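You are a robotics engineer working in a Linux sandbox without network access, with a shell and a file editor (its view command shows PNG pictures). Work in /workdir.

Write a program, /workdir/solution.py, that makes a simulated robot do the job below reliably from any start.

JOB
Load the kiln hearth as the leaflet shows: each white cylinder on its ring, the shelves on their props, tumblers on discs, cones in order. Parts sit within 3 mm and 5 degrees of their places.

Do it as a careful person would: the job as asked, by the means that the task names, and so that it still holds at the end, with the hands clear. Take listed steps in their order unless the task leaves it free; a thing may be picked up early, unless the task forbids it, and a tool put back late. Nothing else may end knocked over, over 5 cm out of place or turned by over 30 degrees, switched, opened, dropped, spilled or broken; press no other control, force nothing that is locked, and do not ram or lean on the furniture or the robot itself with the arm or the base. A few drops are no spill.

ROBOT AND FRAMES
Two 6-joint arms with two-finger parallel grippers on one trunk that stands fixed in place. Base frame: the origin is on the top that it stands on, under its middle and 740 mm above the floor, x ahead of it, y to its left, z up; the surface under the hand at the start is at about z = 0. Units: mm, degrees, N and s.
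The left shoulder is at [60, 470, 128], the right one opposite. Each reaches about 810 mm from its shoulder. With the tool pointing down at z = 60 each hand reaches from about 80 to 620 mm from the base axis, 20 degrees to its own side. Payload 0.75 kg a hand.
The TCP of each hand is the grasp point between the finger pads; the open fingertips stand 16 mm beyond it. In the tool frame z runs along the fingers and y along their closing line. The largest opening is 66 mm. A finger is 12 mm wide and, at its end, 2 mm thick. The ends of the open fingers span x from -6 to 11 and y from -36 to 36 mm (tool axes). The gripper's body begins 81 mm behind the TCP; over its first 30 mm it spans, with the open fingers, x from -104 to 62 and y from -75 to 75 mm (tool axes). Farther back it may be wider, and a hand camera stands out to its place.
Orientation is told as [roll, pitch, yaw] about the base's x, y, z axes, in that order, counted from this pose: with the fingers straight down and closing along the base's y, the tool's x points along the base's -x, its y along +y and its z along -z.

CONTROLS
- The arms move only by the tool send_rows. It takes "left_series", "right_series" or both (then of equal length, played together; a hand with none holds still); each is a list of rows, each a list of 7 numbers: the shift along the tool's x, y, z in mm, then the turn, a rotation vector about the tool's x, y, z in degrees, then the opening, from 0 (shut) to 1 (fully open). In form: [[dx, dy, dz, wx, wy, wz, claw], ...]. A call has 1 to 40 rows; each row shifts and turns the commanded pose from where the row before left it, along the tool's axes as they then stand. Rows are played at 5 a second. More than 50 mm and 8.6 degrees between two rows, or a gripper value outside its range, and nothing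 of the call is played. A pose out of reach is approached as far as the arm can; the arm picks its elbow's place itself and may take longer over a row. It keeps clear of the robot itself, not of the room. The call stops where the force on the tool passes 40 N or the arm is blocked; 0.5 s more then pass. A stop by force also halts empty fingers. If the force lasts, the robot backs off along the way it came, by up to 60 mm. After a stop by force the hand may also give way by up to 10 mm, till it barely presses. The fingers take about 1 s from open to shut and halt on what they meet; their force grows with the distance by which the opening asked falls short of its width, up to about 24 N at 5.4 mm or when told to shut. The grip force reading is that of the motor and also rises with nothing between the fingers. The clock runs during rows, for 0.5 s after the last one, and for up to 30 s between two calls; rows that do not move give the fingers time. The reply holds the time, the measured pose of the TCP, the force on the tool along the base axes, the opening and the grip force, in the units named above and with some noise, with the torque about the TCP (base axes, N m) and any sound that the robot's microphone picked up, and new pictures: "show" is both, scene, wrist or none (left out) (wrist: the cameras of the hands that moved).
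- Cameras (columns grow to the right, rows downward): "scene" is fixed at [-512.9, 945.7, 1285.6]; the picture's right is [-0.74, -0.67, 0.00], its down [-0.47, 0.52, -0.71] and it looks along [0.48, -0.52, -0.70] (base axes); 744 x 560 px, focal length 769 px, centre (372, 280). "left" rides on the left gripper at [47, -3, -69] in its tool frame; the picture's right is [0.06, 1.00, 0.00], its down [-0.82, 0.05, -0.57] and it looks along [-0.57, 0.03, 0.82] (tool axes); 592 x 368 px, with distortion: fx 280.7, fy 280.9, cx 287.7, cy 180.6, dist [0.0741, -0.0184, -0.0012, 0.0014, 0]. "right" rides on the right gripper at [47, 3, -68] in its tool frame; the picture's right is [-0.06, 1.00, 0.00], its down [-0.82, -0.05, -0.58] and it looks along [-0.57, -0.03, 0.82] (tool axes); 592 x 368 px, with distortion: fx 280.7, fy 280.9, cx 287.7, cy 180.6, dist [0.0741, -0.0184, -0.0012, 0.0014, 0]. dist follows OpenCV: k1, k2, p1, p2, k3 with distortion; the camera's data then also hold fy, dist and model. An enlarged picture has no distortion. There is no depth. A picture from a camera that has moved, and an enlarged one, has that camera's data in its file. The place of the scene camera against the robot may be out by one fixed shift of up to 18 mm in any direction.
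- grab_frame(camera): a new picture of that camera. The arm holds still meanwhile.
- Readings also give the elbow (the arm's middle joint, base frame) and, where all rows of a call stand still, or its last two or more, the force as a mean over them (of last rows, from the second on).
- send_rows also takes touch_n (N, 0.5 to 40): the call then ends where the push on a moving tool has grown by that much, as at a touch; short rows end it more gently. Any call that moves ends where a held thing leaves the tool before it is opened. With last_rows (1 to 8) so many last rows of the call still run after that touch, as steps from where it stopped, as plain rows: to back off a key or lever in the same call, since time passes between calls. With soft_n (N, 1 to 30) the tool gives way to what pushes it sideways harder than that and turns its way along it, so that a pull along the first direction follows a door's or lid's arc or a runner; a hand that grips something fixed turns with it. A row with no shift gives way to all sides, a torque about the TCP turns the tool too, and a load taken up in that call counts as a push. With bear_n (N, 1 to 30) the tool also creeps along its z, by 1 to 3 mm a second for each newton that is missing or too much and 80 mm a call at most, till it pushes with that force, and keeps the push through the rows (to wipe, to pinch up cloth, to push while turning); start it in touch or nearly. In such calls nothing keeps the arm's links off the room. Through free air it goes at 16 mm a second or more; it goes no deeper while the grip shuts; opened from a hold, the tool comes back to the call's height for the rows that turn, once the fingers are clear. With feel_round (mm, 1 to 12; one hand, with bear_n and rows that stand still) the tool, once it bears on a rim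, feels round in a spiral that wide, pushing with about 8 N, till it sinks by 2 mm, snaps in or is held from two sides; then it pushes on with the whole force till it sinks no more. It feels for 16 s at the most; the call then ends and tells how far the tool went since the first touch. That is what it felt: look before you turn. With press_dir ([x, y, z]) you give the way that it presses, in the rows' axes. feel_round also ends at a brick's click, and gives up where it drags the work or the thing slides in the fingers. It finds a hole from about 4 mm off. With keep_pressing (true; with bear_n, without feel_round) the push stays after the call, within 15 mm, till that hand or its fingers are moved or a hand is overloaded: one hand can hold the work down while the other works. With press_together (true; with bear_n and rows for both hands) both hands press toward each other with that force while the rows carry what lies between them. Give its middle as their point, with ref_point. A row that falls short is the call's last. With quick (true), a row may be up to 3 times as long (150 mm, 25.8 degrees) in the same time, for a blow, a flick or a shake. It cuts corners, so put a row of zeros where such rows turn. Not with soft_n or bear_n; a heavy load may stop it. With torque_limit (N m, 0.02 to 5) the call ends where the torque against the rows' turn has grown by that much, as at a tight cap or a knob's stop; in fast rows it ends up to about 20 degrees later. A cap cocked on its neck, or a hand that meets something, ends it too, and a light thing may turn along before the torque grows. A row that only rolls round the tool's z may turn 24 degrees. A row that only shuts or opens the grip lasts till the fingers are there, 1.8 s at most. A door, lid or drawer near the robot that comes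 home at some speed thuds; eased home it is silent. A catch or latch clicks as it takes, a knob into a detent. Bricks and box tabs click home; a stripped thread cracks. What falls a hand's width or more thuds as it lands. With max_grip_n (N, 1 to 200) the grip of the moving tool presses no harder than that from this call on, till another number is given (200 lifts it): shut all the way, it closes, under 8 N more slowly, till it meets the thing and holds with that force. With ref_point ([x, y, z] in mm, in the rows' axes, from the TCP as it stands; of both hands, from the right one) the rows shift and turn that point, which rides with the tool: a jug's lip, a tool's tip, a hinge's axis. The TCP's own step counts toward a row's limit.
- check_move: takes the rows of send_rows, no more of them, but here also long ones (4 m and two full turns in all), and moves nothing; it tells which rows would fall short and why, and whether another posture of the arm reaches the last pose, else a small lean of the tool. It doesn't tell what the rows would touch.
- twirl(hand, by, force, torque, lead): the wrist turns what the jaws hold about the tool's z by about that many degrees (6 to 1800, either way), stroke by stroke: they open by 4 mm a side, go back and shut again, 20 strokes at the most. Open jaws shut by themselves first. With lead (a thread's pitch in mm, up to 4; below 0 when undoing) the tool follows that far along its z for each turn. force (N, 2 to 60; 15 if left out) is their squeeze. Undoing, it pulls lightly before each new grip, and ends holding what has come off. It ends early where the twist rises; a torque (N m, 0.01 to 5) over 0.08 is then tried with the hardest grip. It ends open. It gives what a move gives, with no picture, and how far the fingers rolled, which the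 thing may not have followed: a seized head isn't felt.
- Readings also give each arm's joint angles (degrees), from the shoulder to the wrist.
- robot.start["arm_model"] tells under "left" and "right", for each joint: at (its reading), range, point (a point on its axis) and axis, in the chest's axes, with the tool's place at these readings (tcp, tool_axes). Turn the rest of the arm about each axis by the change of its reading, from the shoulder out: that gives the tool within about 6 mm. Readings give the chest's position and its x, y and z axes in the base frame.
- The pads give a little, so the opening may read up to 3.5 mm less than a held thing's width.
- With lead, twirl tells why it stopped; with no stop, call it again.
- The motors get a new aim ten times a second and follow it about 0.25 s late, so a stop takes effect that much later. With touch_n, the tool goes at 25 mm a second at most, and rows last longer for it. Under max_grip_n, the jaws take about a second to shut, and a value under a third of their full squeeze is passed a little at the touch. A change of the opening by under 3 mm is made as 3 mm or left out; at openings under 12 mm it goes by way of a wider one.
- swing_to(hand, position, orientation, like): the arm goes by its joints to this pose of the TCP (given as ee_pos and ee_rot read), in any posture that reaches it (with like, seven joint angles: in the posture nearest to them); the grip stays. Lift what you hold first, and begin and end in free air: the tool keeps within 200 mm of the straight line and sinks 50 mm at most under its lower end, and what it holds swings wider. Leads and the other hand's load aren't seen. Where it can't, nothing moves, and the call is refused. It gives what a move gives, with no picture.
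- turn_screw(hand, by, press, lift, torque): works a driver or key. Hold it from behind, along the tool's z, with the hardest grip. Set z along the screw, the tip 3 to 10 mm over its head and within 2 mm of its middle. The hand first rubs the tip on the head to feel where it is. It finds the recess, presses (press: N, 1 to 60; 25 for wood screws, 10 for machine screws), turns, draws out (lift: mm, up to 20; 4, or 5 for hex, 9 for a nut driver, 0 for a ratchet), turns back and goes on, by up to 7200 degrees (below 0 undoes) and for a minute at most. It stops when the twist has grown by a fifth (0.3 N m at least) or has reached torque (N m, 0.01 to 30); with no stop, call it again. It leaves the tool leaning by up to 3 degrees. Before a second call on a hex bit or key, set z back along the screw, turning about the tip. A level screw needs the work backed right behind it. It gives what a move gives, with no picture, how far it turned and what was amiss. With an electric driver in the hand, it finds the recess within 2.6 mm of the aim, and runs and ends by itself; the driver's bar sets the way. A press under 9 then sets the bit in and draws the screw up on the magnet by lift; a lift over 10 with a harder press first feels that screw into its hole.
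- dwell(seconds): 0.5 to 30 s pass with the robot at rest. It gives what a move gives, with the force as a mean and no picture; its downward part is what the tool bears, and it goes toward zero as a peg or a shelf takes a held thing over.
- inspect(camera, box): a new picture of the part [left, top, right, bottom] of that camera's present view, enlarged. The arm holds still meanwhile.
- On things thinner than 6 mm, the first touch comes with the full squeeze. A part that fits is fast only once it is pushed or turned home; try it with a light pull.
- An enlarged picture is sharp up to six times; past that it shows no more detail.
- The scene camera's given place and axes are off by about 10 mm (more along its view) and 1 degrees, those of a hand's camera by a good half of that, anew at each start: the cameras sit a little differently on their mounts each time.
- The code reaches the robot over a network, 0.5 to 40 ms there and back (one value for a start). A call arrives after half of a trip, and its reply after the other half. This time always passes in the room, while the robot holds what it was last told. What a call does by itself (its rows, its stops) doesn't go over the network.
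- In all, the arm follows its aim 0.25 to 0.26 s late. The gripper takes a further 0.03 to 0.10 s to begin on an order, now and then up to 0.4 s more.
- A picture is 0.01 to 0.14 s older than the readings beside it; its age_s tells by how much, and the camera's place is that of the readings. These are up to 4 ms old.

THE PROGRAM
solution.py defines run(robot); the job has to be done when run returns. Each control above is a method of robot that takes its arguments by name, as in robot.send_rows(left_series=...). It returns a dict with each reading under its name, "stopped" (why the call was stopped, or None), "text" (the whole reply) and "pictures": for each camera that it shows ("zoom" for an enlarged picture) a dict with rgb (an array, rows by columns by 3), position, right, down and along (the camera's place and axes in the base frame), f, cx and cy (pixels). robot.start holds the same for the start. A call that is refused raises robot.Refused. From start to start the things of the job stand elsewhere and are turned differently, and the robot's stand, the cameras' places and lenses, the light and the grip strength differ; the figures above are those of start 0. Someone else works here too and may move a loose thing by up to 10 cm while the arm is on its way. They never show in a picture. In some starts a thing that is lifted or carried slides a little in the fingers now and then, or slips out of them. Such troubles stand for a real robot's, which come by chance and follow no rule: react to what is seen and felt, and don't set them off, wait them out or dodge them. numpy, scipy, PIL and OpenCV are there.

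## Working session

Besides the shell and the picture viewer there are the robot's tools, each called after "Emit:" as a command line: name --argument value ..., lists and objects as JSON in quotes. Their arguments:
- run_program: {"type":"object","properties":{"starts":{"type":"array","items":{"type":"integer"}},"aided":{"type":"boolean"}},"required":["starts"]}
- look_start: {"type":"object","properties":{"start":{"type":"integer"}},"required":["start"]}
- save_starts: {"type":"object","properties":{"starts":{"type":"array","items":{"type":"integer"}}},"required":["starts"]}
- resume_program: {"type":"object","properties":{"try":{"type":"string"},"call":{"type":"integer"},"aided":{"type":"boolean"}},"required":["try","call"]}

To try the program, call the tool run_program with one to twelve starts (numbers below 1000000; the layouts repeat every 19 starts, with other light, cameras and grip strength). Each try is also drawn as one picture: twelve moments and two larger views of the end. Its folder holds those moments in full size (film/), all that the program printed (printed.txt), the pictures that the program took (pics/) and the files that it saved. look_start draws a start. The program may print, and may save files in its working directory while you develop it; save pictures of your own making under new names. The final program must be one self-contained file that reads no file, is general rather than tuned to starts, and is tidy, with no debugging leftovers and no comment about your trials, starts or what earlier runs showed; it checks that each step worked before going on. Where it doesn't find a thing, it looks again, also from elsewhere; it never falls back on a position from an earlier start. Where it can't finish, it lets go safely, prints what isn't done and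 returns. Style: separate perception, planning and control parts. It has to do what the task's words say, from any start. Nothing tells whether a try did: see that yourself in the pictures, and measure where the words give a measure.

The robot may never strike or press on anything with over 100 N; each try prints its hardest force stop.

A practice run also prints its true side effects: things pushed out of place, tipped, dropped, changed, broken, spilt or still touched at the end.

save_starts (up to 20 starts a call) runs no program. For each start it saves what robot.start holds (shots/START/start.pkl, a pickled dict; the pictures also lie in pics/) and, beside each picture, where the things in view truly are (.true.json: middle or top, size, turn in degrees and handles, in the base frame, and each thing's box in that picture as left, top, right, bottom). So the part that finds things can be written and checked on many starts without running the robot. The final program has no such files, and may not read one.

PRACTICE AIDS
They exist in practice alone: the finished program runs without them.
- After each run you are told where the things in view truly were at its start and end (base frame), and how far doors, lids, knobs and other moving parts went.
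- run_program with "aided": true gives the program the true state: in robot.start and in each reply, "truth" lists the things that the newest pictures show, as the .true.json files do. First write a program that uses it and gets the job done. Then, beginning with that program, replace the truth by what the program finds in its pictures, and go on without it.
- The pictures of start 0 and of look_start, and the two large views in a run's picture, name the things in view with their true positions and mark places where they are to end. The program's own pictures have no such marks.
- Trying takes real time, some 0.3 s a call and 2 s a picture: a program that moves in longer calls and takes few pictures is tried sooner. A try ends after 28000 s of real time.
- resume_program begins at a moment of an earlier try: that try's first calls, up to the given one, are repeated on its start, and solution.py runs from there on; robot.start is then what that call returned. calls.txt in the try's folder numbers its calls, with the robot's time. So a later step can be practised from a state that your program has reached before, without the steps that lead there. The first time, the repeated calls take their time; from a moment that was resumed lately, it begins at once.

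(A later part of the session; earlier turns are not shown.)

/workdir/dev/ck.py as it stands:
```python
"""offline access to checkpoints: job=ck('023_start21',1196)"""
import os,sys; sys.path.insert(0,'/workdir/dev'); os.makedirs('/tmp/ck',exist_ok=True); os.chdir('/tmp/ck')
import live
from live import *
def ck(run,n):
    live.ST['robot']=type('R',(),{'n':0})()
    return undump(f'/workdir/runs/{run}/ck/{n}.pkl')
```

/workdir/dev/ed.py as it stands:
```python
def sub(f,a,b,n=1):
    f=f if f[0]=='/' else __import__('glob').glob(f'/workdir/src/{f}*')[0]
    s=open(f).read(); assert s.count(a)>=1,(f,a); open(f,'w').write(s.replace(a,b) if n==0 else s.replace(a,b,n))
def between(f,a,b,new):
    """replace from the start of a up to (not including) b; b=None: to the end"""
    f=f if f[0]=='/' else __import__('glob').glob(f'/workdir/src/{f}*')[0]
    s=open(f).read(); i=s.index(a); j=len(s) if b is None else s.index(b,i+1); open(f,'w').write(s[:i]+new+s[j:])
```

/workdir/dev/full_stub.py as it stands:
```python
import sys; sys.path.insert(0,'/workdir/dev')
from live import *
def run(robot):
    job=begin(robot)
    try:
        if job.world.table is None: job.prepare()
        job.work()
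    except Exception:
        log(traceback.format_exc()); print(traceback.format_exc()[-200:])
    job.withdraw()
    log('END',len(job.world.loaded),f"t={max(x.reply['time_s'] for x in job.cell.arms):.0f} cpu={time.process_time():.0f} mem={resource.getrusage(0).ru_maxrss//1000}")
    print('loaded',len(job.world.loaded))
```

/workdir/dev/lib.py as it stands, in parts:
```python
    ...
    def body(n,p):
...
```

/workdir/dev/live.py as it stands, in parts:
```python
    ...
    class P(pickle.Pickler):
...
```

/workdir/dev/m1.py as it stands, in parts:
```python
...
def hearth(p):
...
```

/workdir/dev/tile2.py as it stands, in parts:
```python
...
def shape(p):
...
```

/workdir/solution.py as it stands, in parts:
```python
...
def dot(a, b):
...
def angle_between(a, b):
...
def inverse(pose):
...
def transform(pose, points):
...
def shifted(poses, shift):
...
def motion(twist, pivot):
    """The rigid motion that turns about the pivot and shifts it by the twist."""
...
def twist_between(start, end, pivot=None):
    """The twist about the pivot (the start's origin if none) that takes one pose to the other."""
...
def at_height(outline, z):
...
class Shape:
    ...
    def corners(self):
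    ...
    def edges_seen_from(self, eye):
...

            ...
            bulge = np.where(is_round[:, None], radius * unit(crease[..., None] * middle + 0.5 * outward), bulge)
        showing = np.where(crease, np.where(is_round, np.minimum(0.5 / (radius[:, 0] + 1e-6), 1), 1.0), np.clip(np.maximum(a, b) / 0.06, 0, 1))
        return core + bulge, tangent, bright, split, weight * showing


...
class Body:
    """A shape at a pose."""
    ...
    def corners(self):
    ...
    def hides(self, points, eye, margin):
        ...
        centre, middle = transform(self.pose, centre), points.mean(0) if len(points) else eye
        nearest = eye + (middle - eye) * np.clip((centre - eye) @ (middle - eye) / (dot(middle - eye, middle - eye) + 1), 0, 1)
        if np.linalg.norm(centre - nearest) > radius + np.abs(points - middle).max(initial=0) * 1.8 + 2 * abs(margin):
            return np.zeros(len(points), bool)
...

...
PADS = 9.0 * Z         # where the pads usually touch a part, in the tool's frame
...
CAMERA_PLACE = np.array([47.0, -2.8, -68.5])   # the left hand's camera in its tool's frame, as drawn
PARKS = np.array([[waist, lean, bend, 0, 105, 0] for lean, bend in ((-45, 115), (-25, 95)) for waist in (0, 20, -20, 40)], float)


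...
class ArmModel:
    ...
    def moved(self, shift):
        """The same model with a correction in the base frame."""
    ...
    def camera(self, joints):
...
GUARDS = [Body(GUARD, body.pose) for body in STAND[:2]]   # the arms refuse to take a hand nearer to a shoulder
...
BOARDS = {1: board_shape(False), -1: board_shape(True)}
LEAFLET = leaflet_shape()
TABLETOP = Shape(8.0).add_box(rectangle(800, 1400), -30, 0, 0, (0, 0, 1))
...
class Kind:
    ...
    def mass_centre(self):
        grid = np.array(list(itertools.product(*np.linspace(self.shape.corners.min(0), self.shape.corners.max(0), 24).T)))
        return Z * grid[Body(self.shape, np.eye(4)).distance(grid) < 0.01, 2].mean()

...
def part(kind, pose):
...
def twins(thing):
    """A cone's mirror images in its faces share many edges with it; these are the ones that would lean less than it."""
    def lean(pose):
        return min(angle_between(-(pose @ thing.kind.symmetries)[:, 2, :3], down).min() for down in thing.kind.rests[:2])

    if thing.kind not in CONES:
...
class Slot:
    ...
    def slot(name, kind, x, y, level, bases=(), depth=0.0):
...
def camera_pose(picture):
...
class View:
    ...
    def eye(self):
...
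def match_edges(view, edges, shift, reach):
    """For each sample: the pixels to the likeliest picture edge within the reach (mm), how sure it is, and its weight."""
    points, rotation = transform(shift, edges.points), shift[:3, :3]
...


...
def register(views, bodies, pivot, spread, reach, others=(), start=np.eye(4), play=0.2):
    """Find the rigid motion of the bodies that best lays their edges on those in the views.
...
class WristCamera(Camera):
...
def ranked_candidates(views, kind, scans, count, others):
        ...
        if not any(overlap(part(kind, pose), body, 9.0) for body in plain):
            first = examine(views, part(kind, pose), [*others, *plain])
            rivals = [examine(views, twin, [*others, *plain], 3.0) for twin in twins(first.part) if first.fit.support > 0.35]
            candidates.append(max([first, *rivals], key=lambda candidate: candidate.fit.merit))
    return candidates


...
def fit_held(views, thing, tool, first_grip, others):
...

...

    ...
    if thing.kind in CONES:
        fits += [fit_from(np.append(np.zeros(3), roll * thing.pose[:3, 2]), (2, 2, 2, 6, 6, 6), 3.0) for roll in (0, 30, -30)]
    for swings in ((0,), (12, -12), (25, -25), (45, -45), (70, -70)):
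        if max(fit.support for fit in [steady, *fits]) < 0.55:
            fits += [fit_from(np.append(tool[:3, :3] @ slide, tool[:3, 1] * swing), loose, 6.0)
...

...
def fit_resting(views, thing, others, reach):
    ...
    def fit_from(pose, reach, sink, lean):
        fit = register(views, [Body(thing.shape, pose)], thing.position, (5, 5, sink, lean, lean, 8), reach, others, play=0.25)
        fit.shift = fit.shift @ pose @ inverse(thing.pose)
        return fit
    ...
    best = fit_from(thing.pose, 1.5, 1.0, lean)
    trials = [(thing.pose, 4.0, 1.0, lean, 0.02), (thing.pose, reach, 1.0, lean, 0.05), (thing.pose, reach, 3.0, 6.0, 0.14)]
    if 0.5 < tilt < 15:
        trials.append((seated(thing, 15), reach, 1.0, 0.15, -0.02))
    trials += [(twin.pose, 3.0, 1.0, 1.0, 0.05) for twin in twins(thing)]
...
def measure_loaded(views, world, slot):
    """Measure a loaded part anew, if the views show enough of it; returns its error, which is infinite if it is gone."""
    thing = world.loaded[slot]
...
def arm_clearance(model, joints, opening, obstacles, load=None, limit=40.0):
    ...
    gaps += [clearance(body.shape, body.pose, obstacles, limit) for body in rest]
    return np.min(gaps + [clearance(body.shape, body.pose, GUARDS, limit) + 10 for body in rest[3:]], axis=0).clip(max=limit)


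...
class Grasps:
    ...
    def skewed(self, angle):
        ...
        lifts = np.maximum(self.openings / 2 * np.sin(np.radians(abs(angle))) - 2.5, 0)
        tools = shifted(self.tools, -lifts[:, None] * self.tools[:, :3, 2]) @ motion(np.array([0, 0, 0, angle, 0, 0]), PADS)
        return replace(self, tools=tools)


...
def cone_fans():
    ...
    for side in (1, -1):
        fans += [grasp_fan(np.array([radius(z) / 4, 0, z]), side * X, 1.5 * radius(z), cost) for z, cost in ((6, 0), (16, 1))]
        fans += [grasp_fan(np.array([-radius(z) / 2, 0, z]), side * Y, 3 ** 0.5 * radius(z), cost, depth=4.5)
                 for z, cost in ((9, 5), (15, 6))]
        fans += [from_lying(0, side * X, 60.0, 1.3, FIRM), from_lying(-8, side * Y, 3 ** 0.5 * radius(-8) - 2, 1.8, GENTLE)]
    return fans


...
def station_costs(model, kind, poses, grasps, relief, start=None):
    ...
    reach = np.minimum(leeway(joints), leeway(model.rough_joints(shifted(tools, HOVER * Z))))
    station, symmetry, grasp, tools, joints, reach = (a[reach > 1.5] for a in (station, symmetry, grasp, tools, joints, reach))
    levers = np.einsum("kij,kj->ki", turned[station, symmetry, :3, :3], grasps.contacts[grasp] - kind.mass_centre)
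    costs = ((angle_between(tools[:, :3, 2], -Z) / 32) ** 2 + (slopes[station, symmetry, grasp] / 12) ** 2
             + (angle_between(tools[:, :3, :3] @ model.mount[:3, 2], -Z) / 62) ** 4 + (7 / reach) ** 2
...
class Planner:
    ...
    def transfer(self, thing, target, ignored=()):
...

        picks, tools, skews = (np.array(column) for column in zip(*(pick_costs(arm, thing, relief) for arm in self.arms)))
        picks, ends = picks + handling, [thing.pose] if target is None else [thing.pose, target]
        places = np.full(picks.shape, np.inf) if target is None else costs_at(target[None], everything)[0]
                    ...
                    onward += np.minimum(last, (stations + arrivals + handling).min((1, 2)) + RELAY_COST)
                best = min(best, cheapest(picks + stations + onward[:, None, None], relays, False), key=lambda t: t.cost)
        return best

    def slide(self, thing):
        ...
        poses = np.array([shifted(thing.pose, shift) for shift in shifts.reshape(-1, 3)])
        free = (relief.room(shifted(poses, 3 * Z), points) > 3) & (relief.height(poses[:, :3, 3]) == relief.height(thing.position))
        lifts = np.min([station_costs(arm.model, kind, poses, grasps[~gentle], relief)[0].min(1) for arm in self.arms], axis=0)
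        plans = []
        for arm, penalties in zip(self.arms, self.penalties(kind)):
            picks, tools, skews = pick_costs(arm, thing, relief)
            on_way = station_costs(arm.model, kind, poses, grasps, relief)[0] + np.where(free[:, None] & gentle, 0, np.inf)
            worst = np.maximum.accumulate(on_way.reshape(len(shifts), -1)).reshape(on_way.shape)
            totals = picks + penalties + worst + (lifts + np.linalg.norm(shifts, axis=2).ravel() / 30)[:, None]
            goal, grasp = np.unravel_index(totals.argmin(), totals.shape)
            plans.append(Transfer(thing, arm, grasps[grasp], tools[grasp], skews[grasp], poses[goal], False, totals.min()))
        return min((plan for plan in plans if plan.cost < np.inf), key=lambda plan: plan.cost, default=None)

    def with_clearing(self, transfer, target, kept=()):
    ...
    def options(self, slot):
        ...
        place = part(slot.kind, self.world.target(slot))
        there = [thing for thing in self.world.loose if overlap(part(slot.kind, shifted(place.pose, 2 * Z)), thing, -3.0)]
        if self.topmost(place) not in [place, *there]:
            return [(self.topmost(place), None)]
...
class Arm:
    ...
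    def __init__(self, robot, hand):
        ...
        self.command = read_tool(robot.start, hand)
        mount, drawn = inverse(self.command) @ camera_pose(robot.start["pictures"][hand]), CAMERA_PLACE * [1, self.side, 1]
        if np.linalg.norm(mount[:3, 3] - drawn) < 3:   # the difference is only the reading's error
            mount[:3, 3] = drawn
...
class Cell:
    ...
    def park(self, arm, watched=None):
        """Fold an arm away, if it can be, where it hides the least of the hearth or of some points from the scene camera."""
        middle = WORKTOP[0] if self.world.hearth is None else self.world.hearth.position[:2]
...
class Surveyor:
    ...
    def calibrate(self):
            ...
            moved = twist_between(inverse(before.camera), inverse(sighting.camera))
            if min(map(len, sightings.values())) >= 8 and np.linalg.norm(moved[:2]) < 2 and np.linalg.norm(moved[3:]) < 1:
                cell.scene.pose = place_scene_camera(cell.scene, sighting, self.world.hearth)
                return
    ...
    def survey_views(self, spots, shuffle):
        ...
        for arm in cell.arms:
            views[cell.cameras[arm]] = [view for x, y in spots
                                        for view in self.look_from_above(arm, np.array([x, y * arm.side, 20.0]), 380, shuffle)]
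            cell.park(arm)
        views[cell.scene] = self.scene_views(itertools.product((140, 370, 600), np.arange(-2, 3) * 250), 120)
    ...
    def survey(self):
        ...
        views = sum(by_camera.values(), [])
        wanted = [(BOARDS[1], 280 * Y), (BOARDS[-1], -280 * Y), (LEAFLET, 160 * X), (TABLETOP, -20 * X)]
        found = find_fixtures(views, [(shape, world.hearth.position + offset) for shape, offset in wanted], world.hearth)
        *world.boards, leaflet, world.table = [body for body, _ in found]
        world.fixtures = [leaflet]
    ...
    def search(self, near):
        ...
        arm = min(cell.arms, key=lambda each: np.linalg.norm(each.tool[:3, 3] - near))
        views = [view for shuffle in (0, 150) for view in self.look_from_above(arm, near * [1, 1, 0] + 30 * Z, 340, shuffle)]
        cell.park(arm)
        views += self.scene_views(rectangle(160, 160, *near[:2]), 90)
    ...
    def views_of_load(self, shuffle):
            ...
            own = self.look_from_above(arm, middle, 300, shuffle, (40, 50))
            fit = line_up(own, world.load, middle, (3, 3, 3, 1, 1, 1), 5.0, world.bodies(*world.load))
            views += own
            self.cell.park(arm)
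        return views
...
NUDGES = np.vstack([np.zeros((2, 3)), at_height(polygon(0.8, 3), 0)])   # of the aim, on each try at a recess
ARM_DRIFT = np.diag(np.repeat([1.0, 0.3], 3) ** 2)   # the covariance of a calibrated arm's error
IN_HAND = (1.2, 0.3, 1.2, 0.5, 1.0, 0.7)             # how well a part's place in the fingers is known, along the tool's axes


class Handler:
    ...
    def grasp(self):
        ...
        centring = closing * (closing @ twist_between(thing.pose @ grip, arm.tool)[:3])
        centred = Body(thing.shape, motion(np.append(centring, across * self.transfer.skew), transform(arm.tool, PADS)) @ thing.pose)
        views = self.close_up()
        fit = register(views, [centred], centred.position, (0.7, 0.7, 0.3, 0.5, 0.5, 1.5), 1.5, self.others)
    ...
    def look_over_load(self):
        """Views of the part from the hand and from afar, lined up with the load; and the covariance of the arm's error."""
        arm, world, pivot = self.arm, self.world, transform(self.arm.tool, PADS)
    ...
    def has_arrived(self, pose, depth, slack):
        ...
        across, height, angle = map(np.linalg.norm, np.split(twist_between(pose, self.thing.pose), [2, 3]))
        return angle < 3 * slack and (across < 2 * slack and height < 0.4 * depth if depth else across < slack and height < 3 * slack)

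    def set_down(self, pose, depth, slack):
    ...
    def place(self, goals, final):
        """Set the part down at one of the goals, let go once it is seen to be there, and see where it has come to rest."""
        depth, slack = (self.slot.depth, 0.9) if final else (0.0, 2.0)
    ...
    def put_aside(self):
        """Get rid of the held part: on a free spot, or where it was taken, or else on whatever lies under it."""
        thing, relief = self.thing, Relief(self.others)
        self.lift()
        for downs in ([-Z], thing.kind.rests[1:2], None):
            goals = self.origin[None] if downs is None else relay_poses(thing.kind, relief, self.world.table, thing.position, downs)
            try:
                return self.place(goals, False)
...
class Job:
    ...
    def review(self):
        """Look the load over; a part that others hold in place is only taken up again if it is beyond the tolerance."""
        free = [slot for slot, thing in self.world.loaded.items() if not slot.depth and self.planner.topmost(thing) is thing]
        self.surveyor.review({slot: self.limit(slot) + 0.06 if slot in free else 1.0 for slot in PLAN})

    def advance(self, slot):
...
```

```bash
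cd /workdir/dev; python - <<'EOF'
from ed import *
sub('a_','''        showing = np.where(crease, np.where(is_round, np.minimum(0.5 / (radius[:, 0] + 1e-6), 1), 1.0), np.clip(np.maximum(a, b) / 0.06, 0, 1))
''','''        sharpness = np.where(is_round, np.minimum(0.5 / (radius[:, 0] + 1e-6), 1), 1.0)
        showing = np.where(crease, sharpness, np.clip(np.maximum(a, b) / 0.06, 0, 1))
''')
sub('a_','''        nearest = eye + (middle - eye) * np.clip((centre - eye) @ (middle - eye) / (dot(middle - eye, middle - eye) + 1), 0, 1)
''','''        sight = middle - eye
        nearest = eye + sight * np.clip((centre - eye) @ sight / (sight @ sight + 1), 0, 1)
''')
sub('b1','''PARKS = np.array([[waist, lean, bend, 0, 105, 0] for lean, bend in ((-45, 115), (-25, 95)) for waist in (0, 20, -20, 40)], float)''',
'''PARKS = np.array([[waist, lean, bend, 0, 105, 0] for lean, bend in ((-45, 115), (-25, 95))
                  for waist in (0, 20, -20, 40)], float)''')
sub('b2','''        grid = np.array(list(itertools.product(*np.linspace(self.shape.corners.min(0), self.shape.corners.max(0), 24).T)))
''','''        corners = self.shape.corners
        grid = np.array(list(itertools.product(*np.linspace(corners.min(0), corners.max(0), 24).T)))
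''')
sub('b2','''        return min(angle_between(-(pose @ thing.kind.symmetries)[:, 2, :3], down).min() for down in thing.kind.rests[:2])
''','''        downs = -(pose @ thing.kind.symmetries)[:, 2, :3]
        return min(angle_between(downs, rest).min() for rest in thing.kind.rests[:2])
''')
sub('c_','''"""For each sample: the pixels to the likeliest picture edge within the reach (mm), how sure it is, and its weight."""''','''"""For each sample: the pixels to the likeliest edge within the reach (mm), how sure that is, and its weight."""''')
sub('d2','''            first = examine(views, part(kind, pose), [*others, *plain])
            rivals = [examine(views, twin, [*others, *plain], 3.0) for twin in twins(first.part) if first.fit.support > 0.35]
''','''            known = [*others, *plain]
            first = examine(views, part(kind, pose), known)
            rivals = [examine(views, twin, known, 3.0) for twin in twins(first.part) if first.fit.support > 0.35]
''')
sub('d3','''        fits += [fit_from(np.append(np.zeros(3), roll * thing.pose[:3, 2]), (2, 2, 2, 6, 6, 6), 3.0) for roll in (0, 30, -30)]
''','''        fits += [fit_from(np.append(np.zeros(3), roll * thing.pose[:3, 2]), (2, 2, 2, 6, 6, 6), 3.0)
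                 for roll in (0, 30, -30)]
''')
sub('d3','''        fit = register(views, [Body(thing.shape, pose)], thing.position, (5, 5, sink, lean, lean, 8), reach, others, play=0.25)
''','''        spread = (5, 5, sink, lean, lean, 8)
        fit = register(views, [Body(thing.shape, pose)], thing.position, spread, reach, others, play=0.25)
''')
sub('d3','''    trials = [(thing.pose, 4.0, 1.0, lean, 0.02), (thing.pose, reach, 1.0, lean, 0.05), (thing.pose, reach, 3.0, 6.0, 0.14)]
''','''    trials = [(thing.pose, 4.0, 1.0, lean, 0.02), (thing.pose, reach, 1.0, lean, 0.05),
              (thing.pose, reach, 3.0, 6.0, 0.14)]
''')
sub('d3','''"""Measure a loaded part anew, if the views show enough of it; returns its error, which is infinite if it is gone."""''','''"""Measure a loaded part anew, if the views show enough of it; returns its error, infinite if it is gone."""''')
sub('e1','''    return np.min(gaps + [clearance(body.shape, body.pose, GUARDS, limit) + 10 for body in rest[3:]], axis=0).clip(max=limit)
''','''    gaps += [clearance(body.shape, body.pose, GUARDS, limit) + 10 for body in rest[3:]]
    return np.min(gaps, axis=0).clip(max=limit)
''')
sub('e2','''        tools = shifted(self.tools, -lifts[:, None] * self.tools[:, :3, 2]) @ motion(np.array([0, 0, 0, angle, 0, 0]), PADS)
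        return replace(self, tools=tools)
''','''        lifted = shifted(self.tools, -lifts[:, None] * self.tools[:, :3, 2])
        return replace(self, tools=lifted @ motion(np.array([0, 0, 0, angle, 0, 0]), PADS))
''')
sub('e2','''        fans += [grasp_fan(np.array([radius(z) / 4, 0, z]), side * X, 1.5 * radius(z), cost) for z, cost in ((6, 0), (16, 1))]
''','''        fans += [grasp_fan(np.array([radius(z) / 4, 0, z]), side * X, 1.5 * radius(z), cost)
                 for z, cost in ((6, 0), (16, 1))]
''')
sub('e2','''        fans += [from_lying(0, side * X, 60.0, 1.3, FIRM), from_lying(-8, side * Y, 3 ** 0.5 * radius(-8) - 2, 1.8, GENTLE)]
''','''        fans += [from_lying(0, side * X, 60.0, 1.3, FIRM),
                 from_lying(-8, side * Y, 3 ** 0.5 * radius(-8) - 2, 1.8, GENTLE)]
''')
sub('e2','''    station, symmetry, grasp, tools, joints, reach = (a[reach > 1.5] for a in (station, symmetry, grasp, tools, joints, reach))
''','''    station, symmetry, grasp, tools, joints, reach = (
        column[reach > 1.5] for column in (station, symmetry, grasp, tools, joints, reach))
''')
sub('e3','''        picks, tools, skews = (np.array(column) for column in zip(*(pick_costs(arm, thing, relief) for arm in self.arms)))
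''','''        picks, tools, skews = map(np.array, zip(*(pick_costs(arm, thing, relief) for arm in self.arms)))
''')
sub('e3','''                best = min(best, cheapest(picks + stations + onward[:, None, None], relays, False), key=lambda t: t.cost)
''','''                relayed = cheapest(picks + stations + onward[:, None, None], relays, False)
                best = relayed if relayed.cost < best.cost else best
''')
sub('e3','''        free = (relief.room(shifted(poses, 3 * Z), points) > 3) & (relief.height(poses[:, :3, 3]) == relief.height(thing.position))
        lifts = np.min([station_costs(arm.model, kind, poses, grasps[~gentle], relief)[0].min(1) for arm in self.arms], axis=0)
''','''        level = relief.height(poses[:, :3, 3]) == relief.height(thing.position)
        free = level & (relief.room(shifted(poses, 3 * Z), points) > 3)
        lifts = np.min([station_costs(arm.model, kind, poses, grasps[~gentle], relief)[0].min(1)
                        for arm in self.arms], axis=0)
''')
sub('e3','''            on_way = station_costs(arm.model, kind, poses, grasps, relief)[0] + np.where(free[:, None] & gentle, 0, np.inf)
''','''            on_way = np.where(free[:, None] & gentle, station_costs(arm.model, kind, poses, grasps, relief)[0], np.inf)
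''')
sub('e3','''            plans.append(Transfer(thing, arm, grasps[grasp], tools[grasp], skews[grasp], poses[goal], False, totals.min()))
''','''            plans.append(Transfer(thing, arm, grasps[grasp], tools[grasp], skews[grasp],
                                  poses[goal], False, totals.min()))
''')
sub('e3','''        there = [thing for thing in self.world.loose if overlap(part(slot.kind, shifted(place.pose, 2 * Z)), thing, -3.0)]
''','''        lifted = part(slot.kind, shifted(place.pose, 2 * Z))
        there = [thing for thing in self.world.loose if overlap(lifted, thing, -3.0)]
''')
sub('f1','''        mount, drawn = inverse(self.command) @ camera_pose(robot.start["pictures"][hand]), CAMERA_PLACE * [1, self.side, 1]
''','''        mount = inverse(self.command) @ camera_pose(robot.start["pictures"][hand])
        drawn = CAMERA_PLACE * [1, self.side, 1]
''')
sub('g1','''"""Fold an arm away, if it can be, where it hides the least of the hearth or of some points from the scene camera."""''','''"""Fold an arm away, if it can be, so that the scene camera sees the most of the hearth or of some points."""''')
sub('g2','''            if min(map(len, sightings.values())) >= 8 and np.linalg.norm(moved[:2]) < 2 and np.linalg.norm(moved[3:]) < 1:
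''','''            stayed = np.linalg.norm(moved[:2]) < 2 and np.linalg.norm(moved[3:]) < 1
            if stayed and min(map(len, sightings.values())) >= 8:
''')
sub('g2','''            views[cell.cameras[arm]] = [view for x, y in spots
                                        for view in self.look_from_above(arm, np.array([x, y * arm.side, 20.0]), 380, shuffle)]
''','''            targets = at_height(np.multiply(spots, [1, arm.side]), 20)
            views[cell.cameras[arm]] = [view for target in targets
                                        for view in self.look_from_above(arm, target, 380, shuffle)]
''')
sub('g2','''        wanted = [(BOARDS[1], 280 * Y), (BOARDS[-1], -280 * Y), (LEAFLET, 160 * X), (TABLETOP, -20 * X)]
        found = find_fixtures(views, [(shape, world.hearth.position + offset) for shape, offset in wanted], world.hearth)
''','''        offsets = [(BOARDS[1], 280 * Y), (BOARDS[-1], -280 * Y), (LEAFLET, 160 * X), (TABLETOP, -20 * X)]
        wanted = [(shape, world.hearth.position + offset) for shape, offset in offsets]
        found = find_fixtures(views, wanted, world.hearth)
''')
sub('g2','''        views = [view for shuffle in (0, 150) for view in self.look_from_above(arm, near * [1, 1, 0] + 30 * Z, 340, shuffle)]
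''','''        target = near * [1, 1, 0] + 30 * Z
        views = [view for shuffle in (0, 150) for view in self.look_from_above(arm, target, 340, shuffle)]
''')
sub('g2','''            fit = line_up(own, world.load, middle, (3, 3, 3, 1, 1, 1), 5.0, world.bodies(*world.load))
            log(f"  review {arm.hand} {len(own)} sup {fit.support:.2f}", twist_between(np.eye(4), fit.shift, middle))  # dev
''','''            line_up(own, world.load, middle, (3, 3, 3, 1, 1, 1), 5.0, world.bodies(*world.load))
''')
sub('g3','''ARM_DRIFT = np.diag(np.repeat([1.0, 0.3], 3) ** 2)   # the covariance of a calibrated arm's error
IN_HAND = (1.2, 0.3, 1.2, 0.5, 1.0, 0.7)             # how well a part's place in the fingers is known, along the tool's axes
''','''ARM_DRIFT = np.diag(np.repeat([1.0, 0.3], 3) ** 2)   # the covariance of a calibrated arm's error
IN_HAND = (1.2, 0.3, 1.2, 0.5, 1.0, 0.7)             # the spread of a held part's pose, along the tool's axes
''')
sub('g3','''        centred = Body(thing.shape, motion(np.append(centring, across * self.transfer.skew), transform(arm.tool, PADS)) @ thing.pose)
''','''        righting = motion(np.append(centring, across * self.transfer.skew), transform(arm.tool, PADS))
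        centred = Body(thing.shape, righting @ thing.pose)
''')
sub('g3','''"""Views of the part from the hand and from afar, lined up with the load; and the covariance of the arm's error."""''','''"""Views of the part from the hand and from afar, lined up with the load; and the arm's error's covariance."""''')
sub('g3','''        return angle < 3 * slack and (across < 2 * slack and height < 0.4 * depth if depth else across < slack and height < 3 * slack)
''','''        if depth:
            return angle < 3 * slack and across < 2 * slack and height < 0.4 * depth
        return angle < 3 * slack and across < slack and height < 3 * slack
''')
sub('g3','''"""Set the part down at one of the goals, let go once it is seen to be there, and see where it has come to rest."""''','''"""Set the part down at one of the goals, let go once it is seen there, and see where it has come to rest."""''')
sub('g3','''            goals = self.origin[None] if downs is None else relay_poses(thing.kind, relief, self.world.table, thing.position, downs)
''','''            goals = relay_poses(thing.kind, relief, table, thing.position, downs) if downs else self.origin[None]
''')
sub('g3','''        thing, relief = self.thing, Relief(self.others)
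        self.lift()
''','''        thing, relief, table = self.thing, Relief(self.others), self.world.table
        self.lift()
''')
sub('h_','''        free = [slot for slot, thing in self.world.loaded.items() if not slot.depth and self.planner.topmost(thing) is thing]
''','''        free = [slot for slot, thing in self.world.loaded.items()
                if not slot.depth and self.planner.topmost(thing) is thing]
''')
EOF
python build.py; cd ..; grep -nE '^.{121,}$' solution.py; cd dev; python p2.py 031_start74 031_start81
```

```text
3007 lines
long lines 0
031_start74 17 6s [381 -66] front right prop:l10/10->[200, 60, 37]; rear shelf:l45/8; front shelf:l25/3; purple cone:r0/40->[345, -494, 12]; purple cone:r43/21
031_start81 5 8s [352  25] narrow cylinder:r10/18->[170, -260, 18]; front left prop:l10/17->[150, 230, 13]; rear shelf:l15/2; front shelf:l5/1; plaque:r17/29s-14->[280, -200, 16]; purple cone:r30/10->[178, -342, 3]; purple cone:r31/51->[312, -395, 12]; purple cone:r43/19
```

Emit:
run_program --starts '[93,79,80,86,88]'

```text
start 93: the program ran to its end; ended at 1088 s after 953 calls; force stops 0; side effects: none; picture: runs/032_start93/film.png
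truly, at the start (base frame, mm): kiln hearth middle [367.0, -66.0, 23.0], turned -93.0 degrees; shelf prop middle [291.0, 233.0, 47.0], turned 117.0 degrees; shelf prop middle [300.0, 156.0, 47.0], turned 27.0 degrees; shelf prop middle [155.0, 307.0, 38.0], turned 151.0 degrees; shelf prop middle [163.0, 69.0, 38.0], turned -32.0 degrees; narrow porcelain cylinder middle [447.0, -560.0, 30.0], turned -48.0 degrees; medium porcelain cylinder middle [220.0, -557.0, 27.0], turned 178.0 degrees; wide porcelain cylinder middle [114.0, -281.0, 24.0], turned 116.0 degrees; kiln shelf middle [462.0, 225.0, 22.0], turned -90.0 degrees; firing disc middle [567.0, -470.0, 4.0], turned 78.0 degrees; dipped tumbler middle [192.0, -389.0, 30.0], turned 172.0 degrees; kiln shelf middle [372.0, 225.0, 22.0], turned -90.0 degrees; firing disc middle [440.0, -272.0, 13.0], turned -155.0 degrees; dipped tumbler middle [382.0, -362.0, 35.0], turned -90.0 degrees; cone plaque middle [268.0, -266.0, 16.0], turned 116.0 degrees; witness cone middle [586.0, -333.0, 30.0], turned -45.0 degrees
truly, at the end (base frame, mm): kiln hearth middle [367.0, -66.0, 23.0], turned -93.0 degrees; shelf prop middle [335.0, -158.0, 79.0], turned 87.0 degrees; shelf prop middle [431.0, 24.0, 79.0], turned -93.0 degrees; shelf prop middle [345.0, 29.0, 79.0], turned -93.0 degrees; shelf prop middle [419.0, -163.0, 79.0], turned -93.0 degrees; narrow porcelain cylinder middle [342.0, -25.0, 76.0], turned 77.0 degrees; medium porcelain cylinder middle [338.0, -98.0, 73.0], turned 115.0 degrees; wide porcelain cylinder middle [426.0, -70.0, 70.0], turned 35.0 degrees; kiln shelf middle [426.0, -69.0, 121.0], turned -93.0 degrees; firing disc middle [421.0, -125.0, 130.0], turned 113.0 degrees; dipped tumbler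 middle [429.0, -15.0, 160.0], turned 58.0 degrees; kiln shelf middle [340.0, -65.0, 121.0], turned -93.0 degrees; firing disc middle [430.0, -16.0, 130.0], turned -158.0 degrees; dipped tumbler middle [422.0, -125.0, 160.0], turned -104.0 degrees; cone plaque middle [343.0, -23.0, 133.0], turned -93.0 degrees; witness cone middle [348.0, 11.0, 161.0], turned -93.0 degrees
The hearth is loaded as the leaflet shows.

start 79: the program ran to its end; ended at 1071 s after 985 calls; force stops 0; side effects: none; picture: runs/032_start79/film.png
truly, at the start (base frame, mm): kiln hearth middle [351.0, -69.0, 23.0], turned -89.0 degrees; shelf prop middle [161.0, 20.0, 38.0], turned -53.0 degrees; shelf prop middle [290.0, 74.0, 40.0], turned -85.0 degrees; shelf prop middle [174.0, 215.0, 38.0], turned 98.0 degrees; shelf prop middle [151.0, 283.0, 38.0], turned -152.0 degrees; narrow porcelain cylinder middle [295.0, -410.0, 39.0], turned -151.0 degrees; medium porcelain cylinder middle [675.0, -423.0, 27.0], turned 66.0 degrees; wide porcelain cylinder middle [246.0, -523.0, 25.0], turned 122.0 degrees; kiln shelf middle [462.0, 225.0, 22.0], turned -90.0 degrees; firing disc middle [111.0, -288.0, 4.0], turned 86.0 degrees; dipped tumbler middle [440.0, -303.0, 35.0], turned 103.0 degrees; kiln shelf middle [372.0, 225.0, 22.0], turned -90.0 degrees; firing disc middle [578.0, -458.0, 4.0], turned 50.0 degrees; dipped tumbler middle [382.0, -362.0, 35.0], turned -90.0 degrees; cone plaque middle [452.0, -238.0, 16.0], turned 179.0 degrees; witness cone middle [393.0, -451.0, 39.0], turned -5.0 degrees
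truly, at the end (base frame, mm): kiln hearth middle [351.0, -69.0, 23.0], turned -89.0 degrees; shelf prop middle [324.0, -163.0, 79.0], turned -90.0 degrees; shelf prop middle [411.0, -162.0, 79.0], turned -90.0 degrees; shelf prop middle [409.0, 25.0, 79.0], turned -90.0 degrees; shelf prop middle [323.0, 25.0, 79.0], turned 91.0 degrees; narrow porcelain cylinder middle [323.0, -29.0, 76.0], turned -105.0 degrees; medium porcelain cylinder middle [324.0, -104.0, 73.0], turned 110.0 degrees; wide porcelain cylinder middle [409.0, -69.0, 70.0], turned -29.0 degrees; kiln shelf middle [324.0, -70.0, 121.0], turned -89.0 degrees; firing disc middle [409.0, -14.0, 130.0], turned -17.0 degrees; dipped tumbler middle [409.0, -14.0, 160.0], turned 84.0 degrees; kiln shelf middle [410.0, -69.0, 121.0], turned -89.0 degrees; firing disc middle [410.0, -124.0, 130.0], turned 82.0 degrees; dipped tumbler middle [410.0, -123.0, 160.0], turned -97.0 degrees; cone plaque middle [323.0, -30.0, 133.0], turned -89.0 degrees; witness cone middle [326.0, 3.0, 161.0], turned -89.0 degrees
The hearth is loaded as the leaflet shows.

start 80: the program ran to its end; ended at 1138 s after 1020 calls; force stops 0; side effects: none; picture: runs/032_start80/film.png
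truly, at the start (base frame, mm): kiln hearth middle [342.0, -73.0, 23.0], turned -101.0 degrees; shelf prop middle [169.0, 213.0, 38.0], turned -56.0 degrees; shelf prop middle [272.0, 114.0, 47.0], turned -179.0 degrees; shelf prop middle [166.0, 364.0, 38.0], turned 23.0 degrees; shelf prop middle [581.0, 296.0, 38.0], turned 32.0 degrees; narrow porcelain cylinder middle [334.0, -538.0, 30.0], turned 108.0 degrees; medium porcelain cylinder middle [393.0, -442.0, 36.0], turned 123.0 degrees; wide porcelain cylinder middle [421.0, -643.0, 24.0], turned -109.0 degrees; kiln shelf middle [462.0, 225.0, 22.0], turned -90.0 degrees; firing disc middle [565.0, -517.0, 4.0], turned -91.0 degrees; dipped tumbler middle [587.0, -384.0, 26.0], turned -134.0 degrees; kiln shelf middle [372.0, 225.0, 22.0], turned -90.0 degrees; firing disc middle [431.0, -269.0, 13.0], turned -13.0 degrees; dipped tumbler middle [382.0, -362.0, 35.0], turned -90.0 degrees; standing glaze tile middle [203.0, -556.0, 27.0], turned 10.0 degrees; kiln ware board middle [360.0, -365.0, 9.0], turned -90.0 degrees
truly, at the end (base frame, mm): kiln hearth middle [342.0, -73.0, 23.0], turned -101.0 degrees; shelf prop middle [417.0, 9.0, 79.0], turned 79.0 degrees; shelf prop middle [382.0, -176.0, 79.0], turned -101.0 degrees; shelf prop middle [331.0, 24.0, 79.0], turned -100.0 degrees; shelf prop middle [297.0, -159.0, 79.0], turned -101.0 degrees; narrow porcelain cylinder middle [321.0, -29.0, 76.0], turned 19.0 degrees; medium porcelain cylinder middle [308.0, -102.0, 73.0], turned 168.0 degrees; wide porcelain cylinder middle [400.0, -83.0, 70.0], turned -41.0 degrees; kiln shelf middle [399.0, -83.0, 121.0], turned -100.0 degrees; firing disc middle [390.0, -137.0, 130.0], turned -49.0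 degrees; dipped tumbler middle [409.0, -29.0, 160.0], turned -100.0 degrees; kiln shelf middle [315.0, -67.0, 121.0], turned -100.0 degrees; firing disc middle [409.0, -29.0, 130.0], turned -93.0 degrees; dipped tumbler middle [389.0, -137.0, 160.0], turned -139.0 degrees; cone plaque middle [321.0, -28.0, 133.0], turned -101.0 degrees; witness cone middle [326.0, 9.0, 161.0], turned 20.0 degrees
The hearth is loaded as the leaflet shows.

start 86: the program ran to its end; ended at 1174 s after 1053 calls; force stops 0; side effects: none; picture: runs/032_start86/film.png
truly, at the start (base frame, mm): kiln hearth middle [343.0, 90.0, 23.0], turned -92.0 degrees; shelf prop middle [239.0, 598.0, 38.0], turned -9.0 degrees; shelf prop middle [142.0, 357.0, 38.0], turned 80.0 degrees; shelf prop middle [296.0, 253.0, 47.0], turned -86.0 degrees; shelf prop middle [200.0, 126.0, 38.0], turned 173.0 degrees; narrow porcelain cylinder middle [300.0, -294.0, 39.0], turned -6.0 degrees; medium porcelain cylinder middle [174.0, -356.0, 27.0], turned 143.0 degrees; wide porcelain cylinder middle [414.0, -390.0, 24.0], turned -5.0 degrees; kiln shelf middle [462.0, 375.0, 22.0], turned -90.0 degrees; firing disc middle [99.0, -184.0, 4.0], turned 47.0 degrees; dipped tumbler middle [456.0, -211.0, 35.0], turned -26.0 degrees; kiln shelf middle [372.0, 375.0, 22.0], turned -90.0 degrees; firing disc middle [252.0, -385.0, 4.0], turned -86.0 degrees; dipped tumbler middle [382.0, -212.0, 35.0], turned -90.0 degrees; cone plaque middle [242.0, -137.0, 16.0], turned -90.0 degrees; witness cone middle [367.0, -59.0, 27.0], turned -176.0 degrees
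truly, at the end (base frame, mm): kiln hearth middle [343.0, 90.0, 23.0], turned -92.0 degrees; shelf prop middle [319.0, 184.0, 79.0], turned -92.0 degrees; shelf prop middle [405.0, 181.0, 79.0], turned -92.0 degrees; shelf prop middle [399.0, -7.0, 79.0], turned -92.0 degrees; shelf prop middle [312.0, -4.0, 79.0], turned -92.0 degrees; narrow porcelain cylinder middle [317.0, 128.0, 76.0], turned -40.0 degrees; medium porcelain cylinder middle [314.0, 56.0, 73.0], turned -12.0 degrees; wide porcelain cylinder middle [401.0, 87.0, 70.0], turned 119.0 degrees; kiln shelf middle [316.0, 91.0, 121.0], turned -92.0 degrees; firing disc middle [400.0, 33.0, 130.0], turned -24.0 degrees; dipped tumbler middle [405.0, 143.0, 160.0], turned -40.0 degrees; kiln shelf middle [402.0, 88.0, 121.0], turned 88.0 degrees; firing disc middle [403.0, 143.0, 130.0], turned -124.0 degrees; dipped tumbler middle [401.0, 33.0, 160.0], turned -152.0 degrees; cone plaque middle [317.0, 132.0, 133.0], turned -92.0 degrees; witness cone middle [367.0, -59.0, 27.0], turned -176.0 degrees
Stopped: no yellow cone was found that the hands can take.
Not loaded: yellow cone, pink cone, purple cone.

start 88: the program ran to its end; ended at 1063 s after 983 calls; force stops 0; side effects: none; picture: runs/032_start88/film.png
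truly, at the start (base frame, mm): kiln hearth middle [341.0, 12.0, 23.0], turned -91.0 degrees; shelf prop middle [263.0, 452.0, 47.0], turned -45.0 degrees; shelf prop middle [281.0, 296.0, 47.0], turned 73.0 degrees; shelf prop middle [165.0, 154.0, 38.0], turned 52.0 degrees; shelf prop middle [161.0, 369.0, 38.0], turned -140.0 degrees; narrow porcelain cylinder middle [405.0, -358.0, 39.0], turned -171.0 degrees; medium porcelain cylinder middle [443.0, -238.0, 36.0], turned 168.0 degrees; wide porcelain cylinder middle [562.0, -410.0, 24.0], turned 110.0 degrees; kiln shelf middle [462.0, 325.0, 22.0], turned -90.0 degrees; firing disc middle [524.0, -260.0, 9.0], turned -96.0 degrees; dipped tumbler middle [196.0, -249.0, 30.0], turned 104.0 degrees; kiln shelf middle [372.0, 325.0, 22.0], turned -90.0 degrees; firing disc middle [283.0, -189.0, 13.0], turned -9.0 degrees; dipped tumbler middle [382.0, -262.0, 35.0], turned -90.0 degrees; cone plaque middle [92.0, -244.0, 7.0], turned -83.0 degrees; witness cone middle [170.0, -175.0, 2.0], turned 103.0 degrees
truly, at the end (base frame, mm): kiln hearth middle [341.0, 12.0, 23.0], turned -91.0 degrees; shelf prop middle [401.0, 105.0, 79.0], turned 88.0 degrees; shelf prop middle [398.0, -84.0, 79.0], turned 89.0 degrees; shelf prop middle [311.0, -82.0, 79.0], turned 89.0 degrees; shelf prop middle [315.0, 106.0, 79.0], turned -91.0 degrees; narrow porcelain cylinder middle [315.0, 52.0, 76.0], turned 159.0 degrees; medium porcelain cylinder middle [313.0, -22.0, 73.0], turned 122.0 degrees; wide porcelain cylinder middle [398.0, 11.0, 70.0], turned 150.0 degrees; kiln shelf middle [314.0, 12.0, 121.0], turned -91.0 degrees; firing disc middle [399.0, 65.0, 130.0], turned -17.0 degrees; dipped tumbler middle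 [399.0, 63.0, 160.0], turned -51.0 degrees; kiln shelf middle [399.0, 11.0, 121.0], turned 89.0 degrees; firing disc middle [398.0, -45.0, 130.0], turned -89.0 degrees; dipped tumbler middle [399.0, -44.0, 160.0], turned -128.0 degrees; cone plaque middle [314.0, 52.0, 133.0], turned -91.0 degrees; witness cone middle [318.0, 86.0, 161.0], turned -92.0 degrees
The hearth is loaded as the leaflet shows.
```

View /workdir/runs/032_start86/film.png

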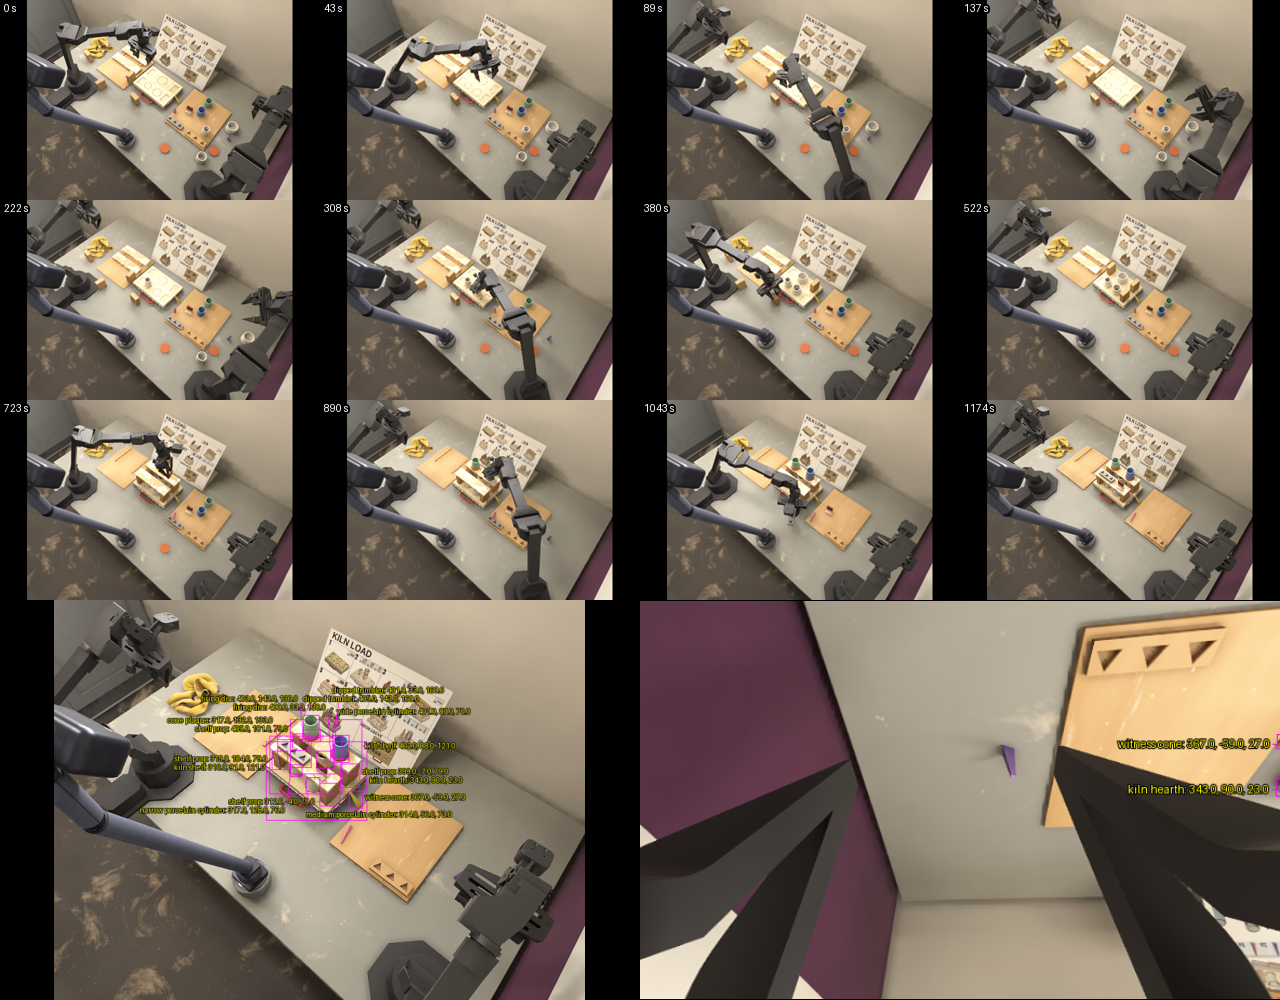

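```bash
cd /workdir; cp solution.py solution_v032.py; cp dev/full_stub.py solution.py; grep -n "yellow\|found" runs/029_start67/log.txt | head -40; tail -5 runs/032_start86/calls.txt | cut -c1-200
```

```text
5:[123]   found shelf [464.24 373.46  22.37] tilt 2 sup 0.89 col 0.77
6:[123]   found shelf [374.07 373.84  22.5 ] tilt 1 sup 0.85 col 0.77
7:[123]   found blue tumbler [ 381.48 -212.35   34.05] tilt 0 sup 0.86 col 0.73
8:[123]   found tile [ 351.44 -154.32   46.96] tilt 0 sup 0.74 col 0.94
9:[123]   found disc [ 249.32 -384.6     4.5 ] tilt 3 sup 0.78 col 0.99
10:[123]   found green tumbler [ 455.49 -211.78   34.05] tilt 1 sup 0.82 col 0.69
11:[123]   found purple cone [ 352.95 -412.42   30.18] tilt 0 sup 0.73 col 0.87
12:[123]   found pink cone [295.65 -96.14  39.15] tilt 0 sup 0.79 col 0.80
13:[123]   found disc [  98.53 -183.15    3.43] tilt 1 sup 0.76 col 1.00
14:[123]   found medium cylinder [ 172.33 -354.88   27.36] tilt 0 sup 0.86 col 0.92
15:[123]   found narrow cylinder [ 298.75 -293.88   38.41] tilt 0 sup 0.85 col 0.87
16:[123]   found prop [144.   358.02  37.19] tilt 0 sup 0.80 col 0.97
17:[123]   found prop [200.74 126.11  37.19] tilt 1 sup 0.84 col 0.94
18:[123]   found wide cylinder [ 412.09 -390.72   24.19] tilt 0 sup 0.82 col 0.93
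19:[123]   found prop [297.59 252.73  46.04] tilt 1 sup 0.75 col 0.94
20:[123]   found prop [242.81 597.57  37.36] tilt 1 sup 0.80 col 0.95
21:[123]   found plaque [ 241.46 -136.79   15.26] tilt 0 sup 0.83 col 0.99
22:[123]   found yellow cone [367.44 -56.61  23.06] tilt 41 sup 0.79 col 0.89
387:[595]      near yellow cone 0.86/79 [-1.03 -1.84  0.84] 0.93/75 [-1.77 -1.55 -0.24]
420:[641]      near yellow cone 0.86/29 [0.85 0.43 0.15] 0.87/75 [-0.75  0.35  0.15]
448:[681]      near yellow cone 0.92/98 [-0.11  1.13  0.62] 0.93/75 [-0.77  0.25  0.13]
477:[721]      near yellow cone 0.00/0 [ 0.  0. -0.] 0.60/8 [-0.   -0.99 -0.05]
536:[803]      near yellow cone 0.81/23 [ 0.01 -1.08 -0.07] 0.94/75 [-0.48 -0.82  0.12]
564:[840] yellow cone: yellow cone at [366.3  -57.33  26.16] by right tilt 49 skew 0 cost 42.0 final False to [ 428.84 -346.16   12.58]
585:[871] yellow cone: yellow cone at [ 429.6  -344.55   13.23] by right tilt 42 skew 0 cost 19.9 final True to [317.8  164.67 161.  ]
619:[918] RESULT yellow cone 1.1 mm 0.4 deg
707:[1019]   check yellow cone 4.42 sup 0.40/122
713:[1031]   check yellow cone 3.19 sup 0.52/96
715:[1031] FAULT yellow cone 3.19
717:[1031] plaque: yellow cone at [319.18 162.03 161.85] by left tilt 15 skew 0 cost 1.7 final False to [320. 310.  39.]
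755:[1082] yellow cone: yellow cone at [320.3  310.47  39.  ] by left tilt 0 skew 0 cost 1.0 final True to [318.66 164.79 161.  ]
807:[1144] RESULT yellow cone 1.8 mm 3.0 deg
825:[1156]   check yellow cone 0.02 sup 0.68/126
884:[1216]   check yellow cone 0.10 sup 0.78/128
1049 1174.2 s send_rows
1050 1174.2 s inspect
1051 1174.3 s inspect
1052 1174.3 s inspect
1053 1174.4 s inspect
```

```bash
cd /workdir/dev; ls ../runs/029_start67/ck | sort -n | tr '\n' ' '; cat > q3.py <<'EOF'
from ck import *
rng=np.random.default_rng(0)
for n in (123,840):
    job=ck('029_start67',n); w=job.world; pl=job.planner
    for p in w.parts: p.shape=p.kind.shape
    t=[p for p in w.parts if p.kind is YELLOW][0]; P=t.pose.copy()
    print(n,P[:3,3],P[:3,2],w.hearth.position,yaw_of(w.hearth.pose),w.boards[1].position)
    rel=Relief(w.bodies(t))
    for k in range(8):
        t.pose=motion(rng.normal(size=6)*[1,1,1,2,2,4]*(k>0),P[:3,3])@P
        out=[]
        for arm in job.cell.arms:
            c,tools,sk=pick_costs(arm,t,rel); g=GRASPS[YELLOW]; c=np.where(g.forces==FIRM,c+g.costs,np.inf); i=c.argmin()
            out.append(f'{arm.hand} {c[i]:.1f} tilt {angle_between(tools[i][:3,2],-Z):.0f} skew {sk[i]} w {g.widths[i]:.1f} n {np.isfinite(c).sum()}')
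        print(out)
EOF
python q3.py
```

```text
123.pkl 166.pkl 201.pkl 241.pkl 283.pkl 325.pkl 364.pkl 415.pkl 451.pkl 489.pkl 517.pkl 556.pkl 591.pkl 637.pkl 676.pkl 717.pkl 760.pkl 798.pkl 840.pkl 871.pkl 918.pkl 961.pkl 1031.pkl 1059.pkl 1082.pkl 1168.pkl 123 [367.44 -56.61  26.56] [-0.05  0.65  0.76] [358.91  88.39   0.  ] -2.2241141116749197 [ 357.46 -215.55    0.  ]
['left inf tilt 41 skew 0 w 9.8 n 0', 'right 17.8 tilt 30 skew 0 w 10.8 n 4']
['left inf tilt 43 skew 0 w 9.8 n 0', 'right inf tilt 90 skew 0 w 9.8 n 0']
['left inf tilt 42 skew 0 w 9.8 n 0', 'right 19.2 tilt 28 skew 0 w 10.8 n 2']
['left inf tilt 38 skew 0 w 9.8 n 0', 'right inf tilt 90 skew 0 w 9.8 n 0']
['left inf tilt 42 skew 0 w 9.8 n 0', 'right 18.8 tilt 28 skew 0 w 10.8 n 3']
['left inf tilt 39 skew 0 w 9.8 n 0', 'right 17.8 tilt 31 skew 0 w 10.8 n 4']
['left inf tilt 38 skew 0 w 9.8 n 0', 'right 8.7 tilt 32 skew 0 w 9.8 n 6']
['left inf tilt 41 skew 0 w 9.8 n 0', 'right 7.0 tilt 25 skew 0 w 9.8 n 4']
840 [366.3  -57.33  26.16] [-0.04  0.65  0.76] [358.91  88.39   0.  ] -2.2241141116749197 [ 357.46 -215.55    0.  ]
['left inf tilt 41 skew 0 w 9.8 n 0', 'right 10.2 tilt 39 skew 0 w 10.8 n 5']
['left inf tilt 40 skew 0 w 9.8 n 0', 'right 10.1 tilt 41 skew 0 w 10.8 n 9']
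['left inf tilt 42 skew 0 w 9.8 n 0', 'right 8.9 tilt 38 skew 0 w 10.8 n 7']
['left inf tilt 45 skew 0 w 9.8 n 0', 'right 17.6 tilt 35 skew 0 w 10.8 n 3']
['left inf tilt 44 skew 0 w 9.8 n 0', 'right 9.8 tilt 36 skew 0 w 10.8 n 8']
['left inf tilt 42 skew 0 w 9.8 n 0', 'right 17.3 tilt 38 skew 0 w 10.8 n 6']
['left inf tilt 38 skew 0 w 9.8 n 0', 'right 16.3 tilt 42 skew 0 w 10.8 n 6']
['left inf tilt 42 skew 0 w 9.8 n 0', 'right inf tilt 90 skew 0 w 9.8 n 0']
```

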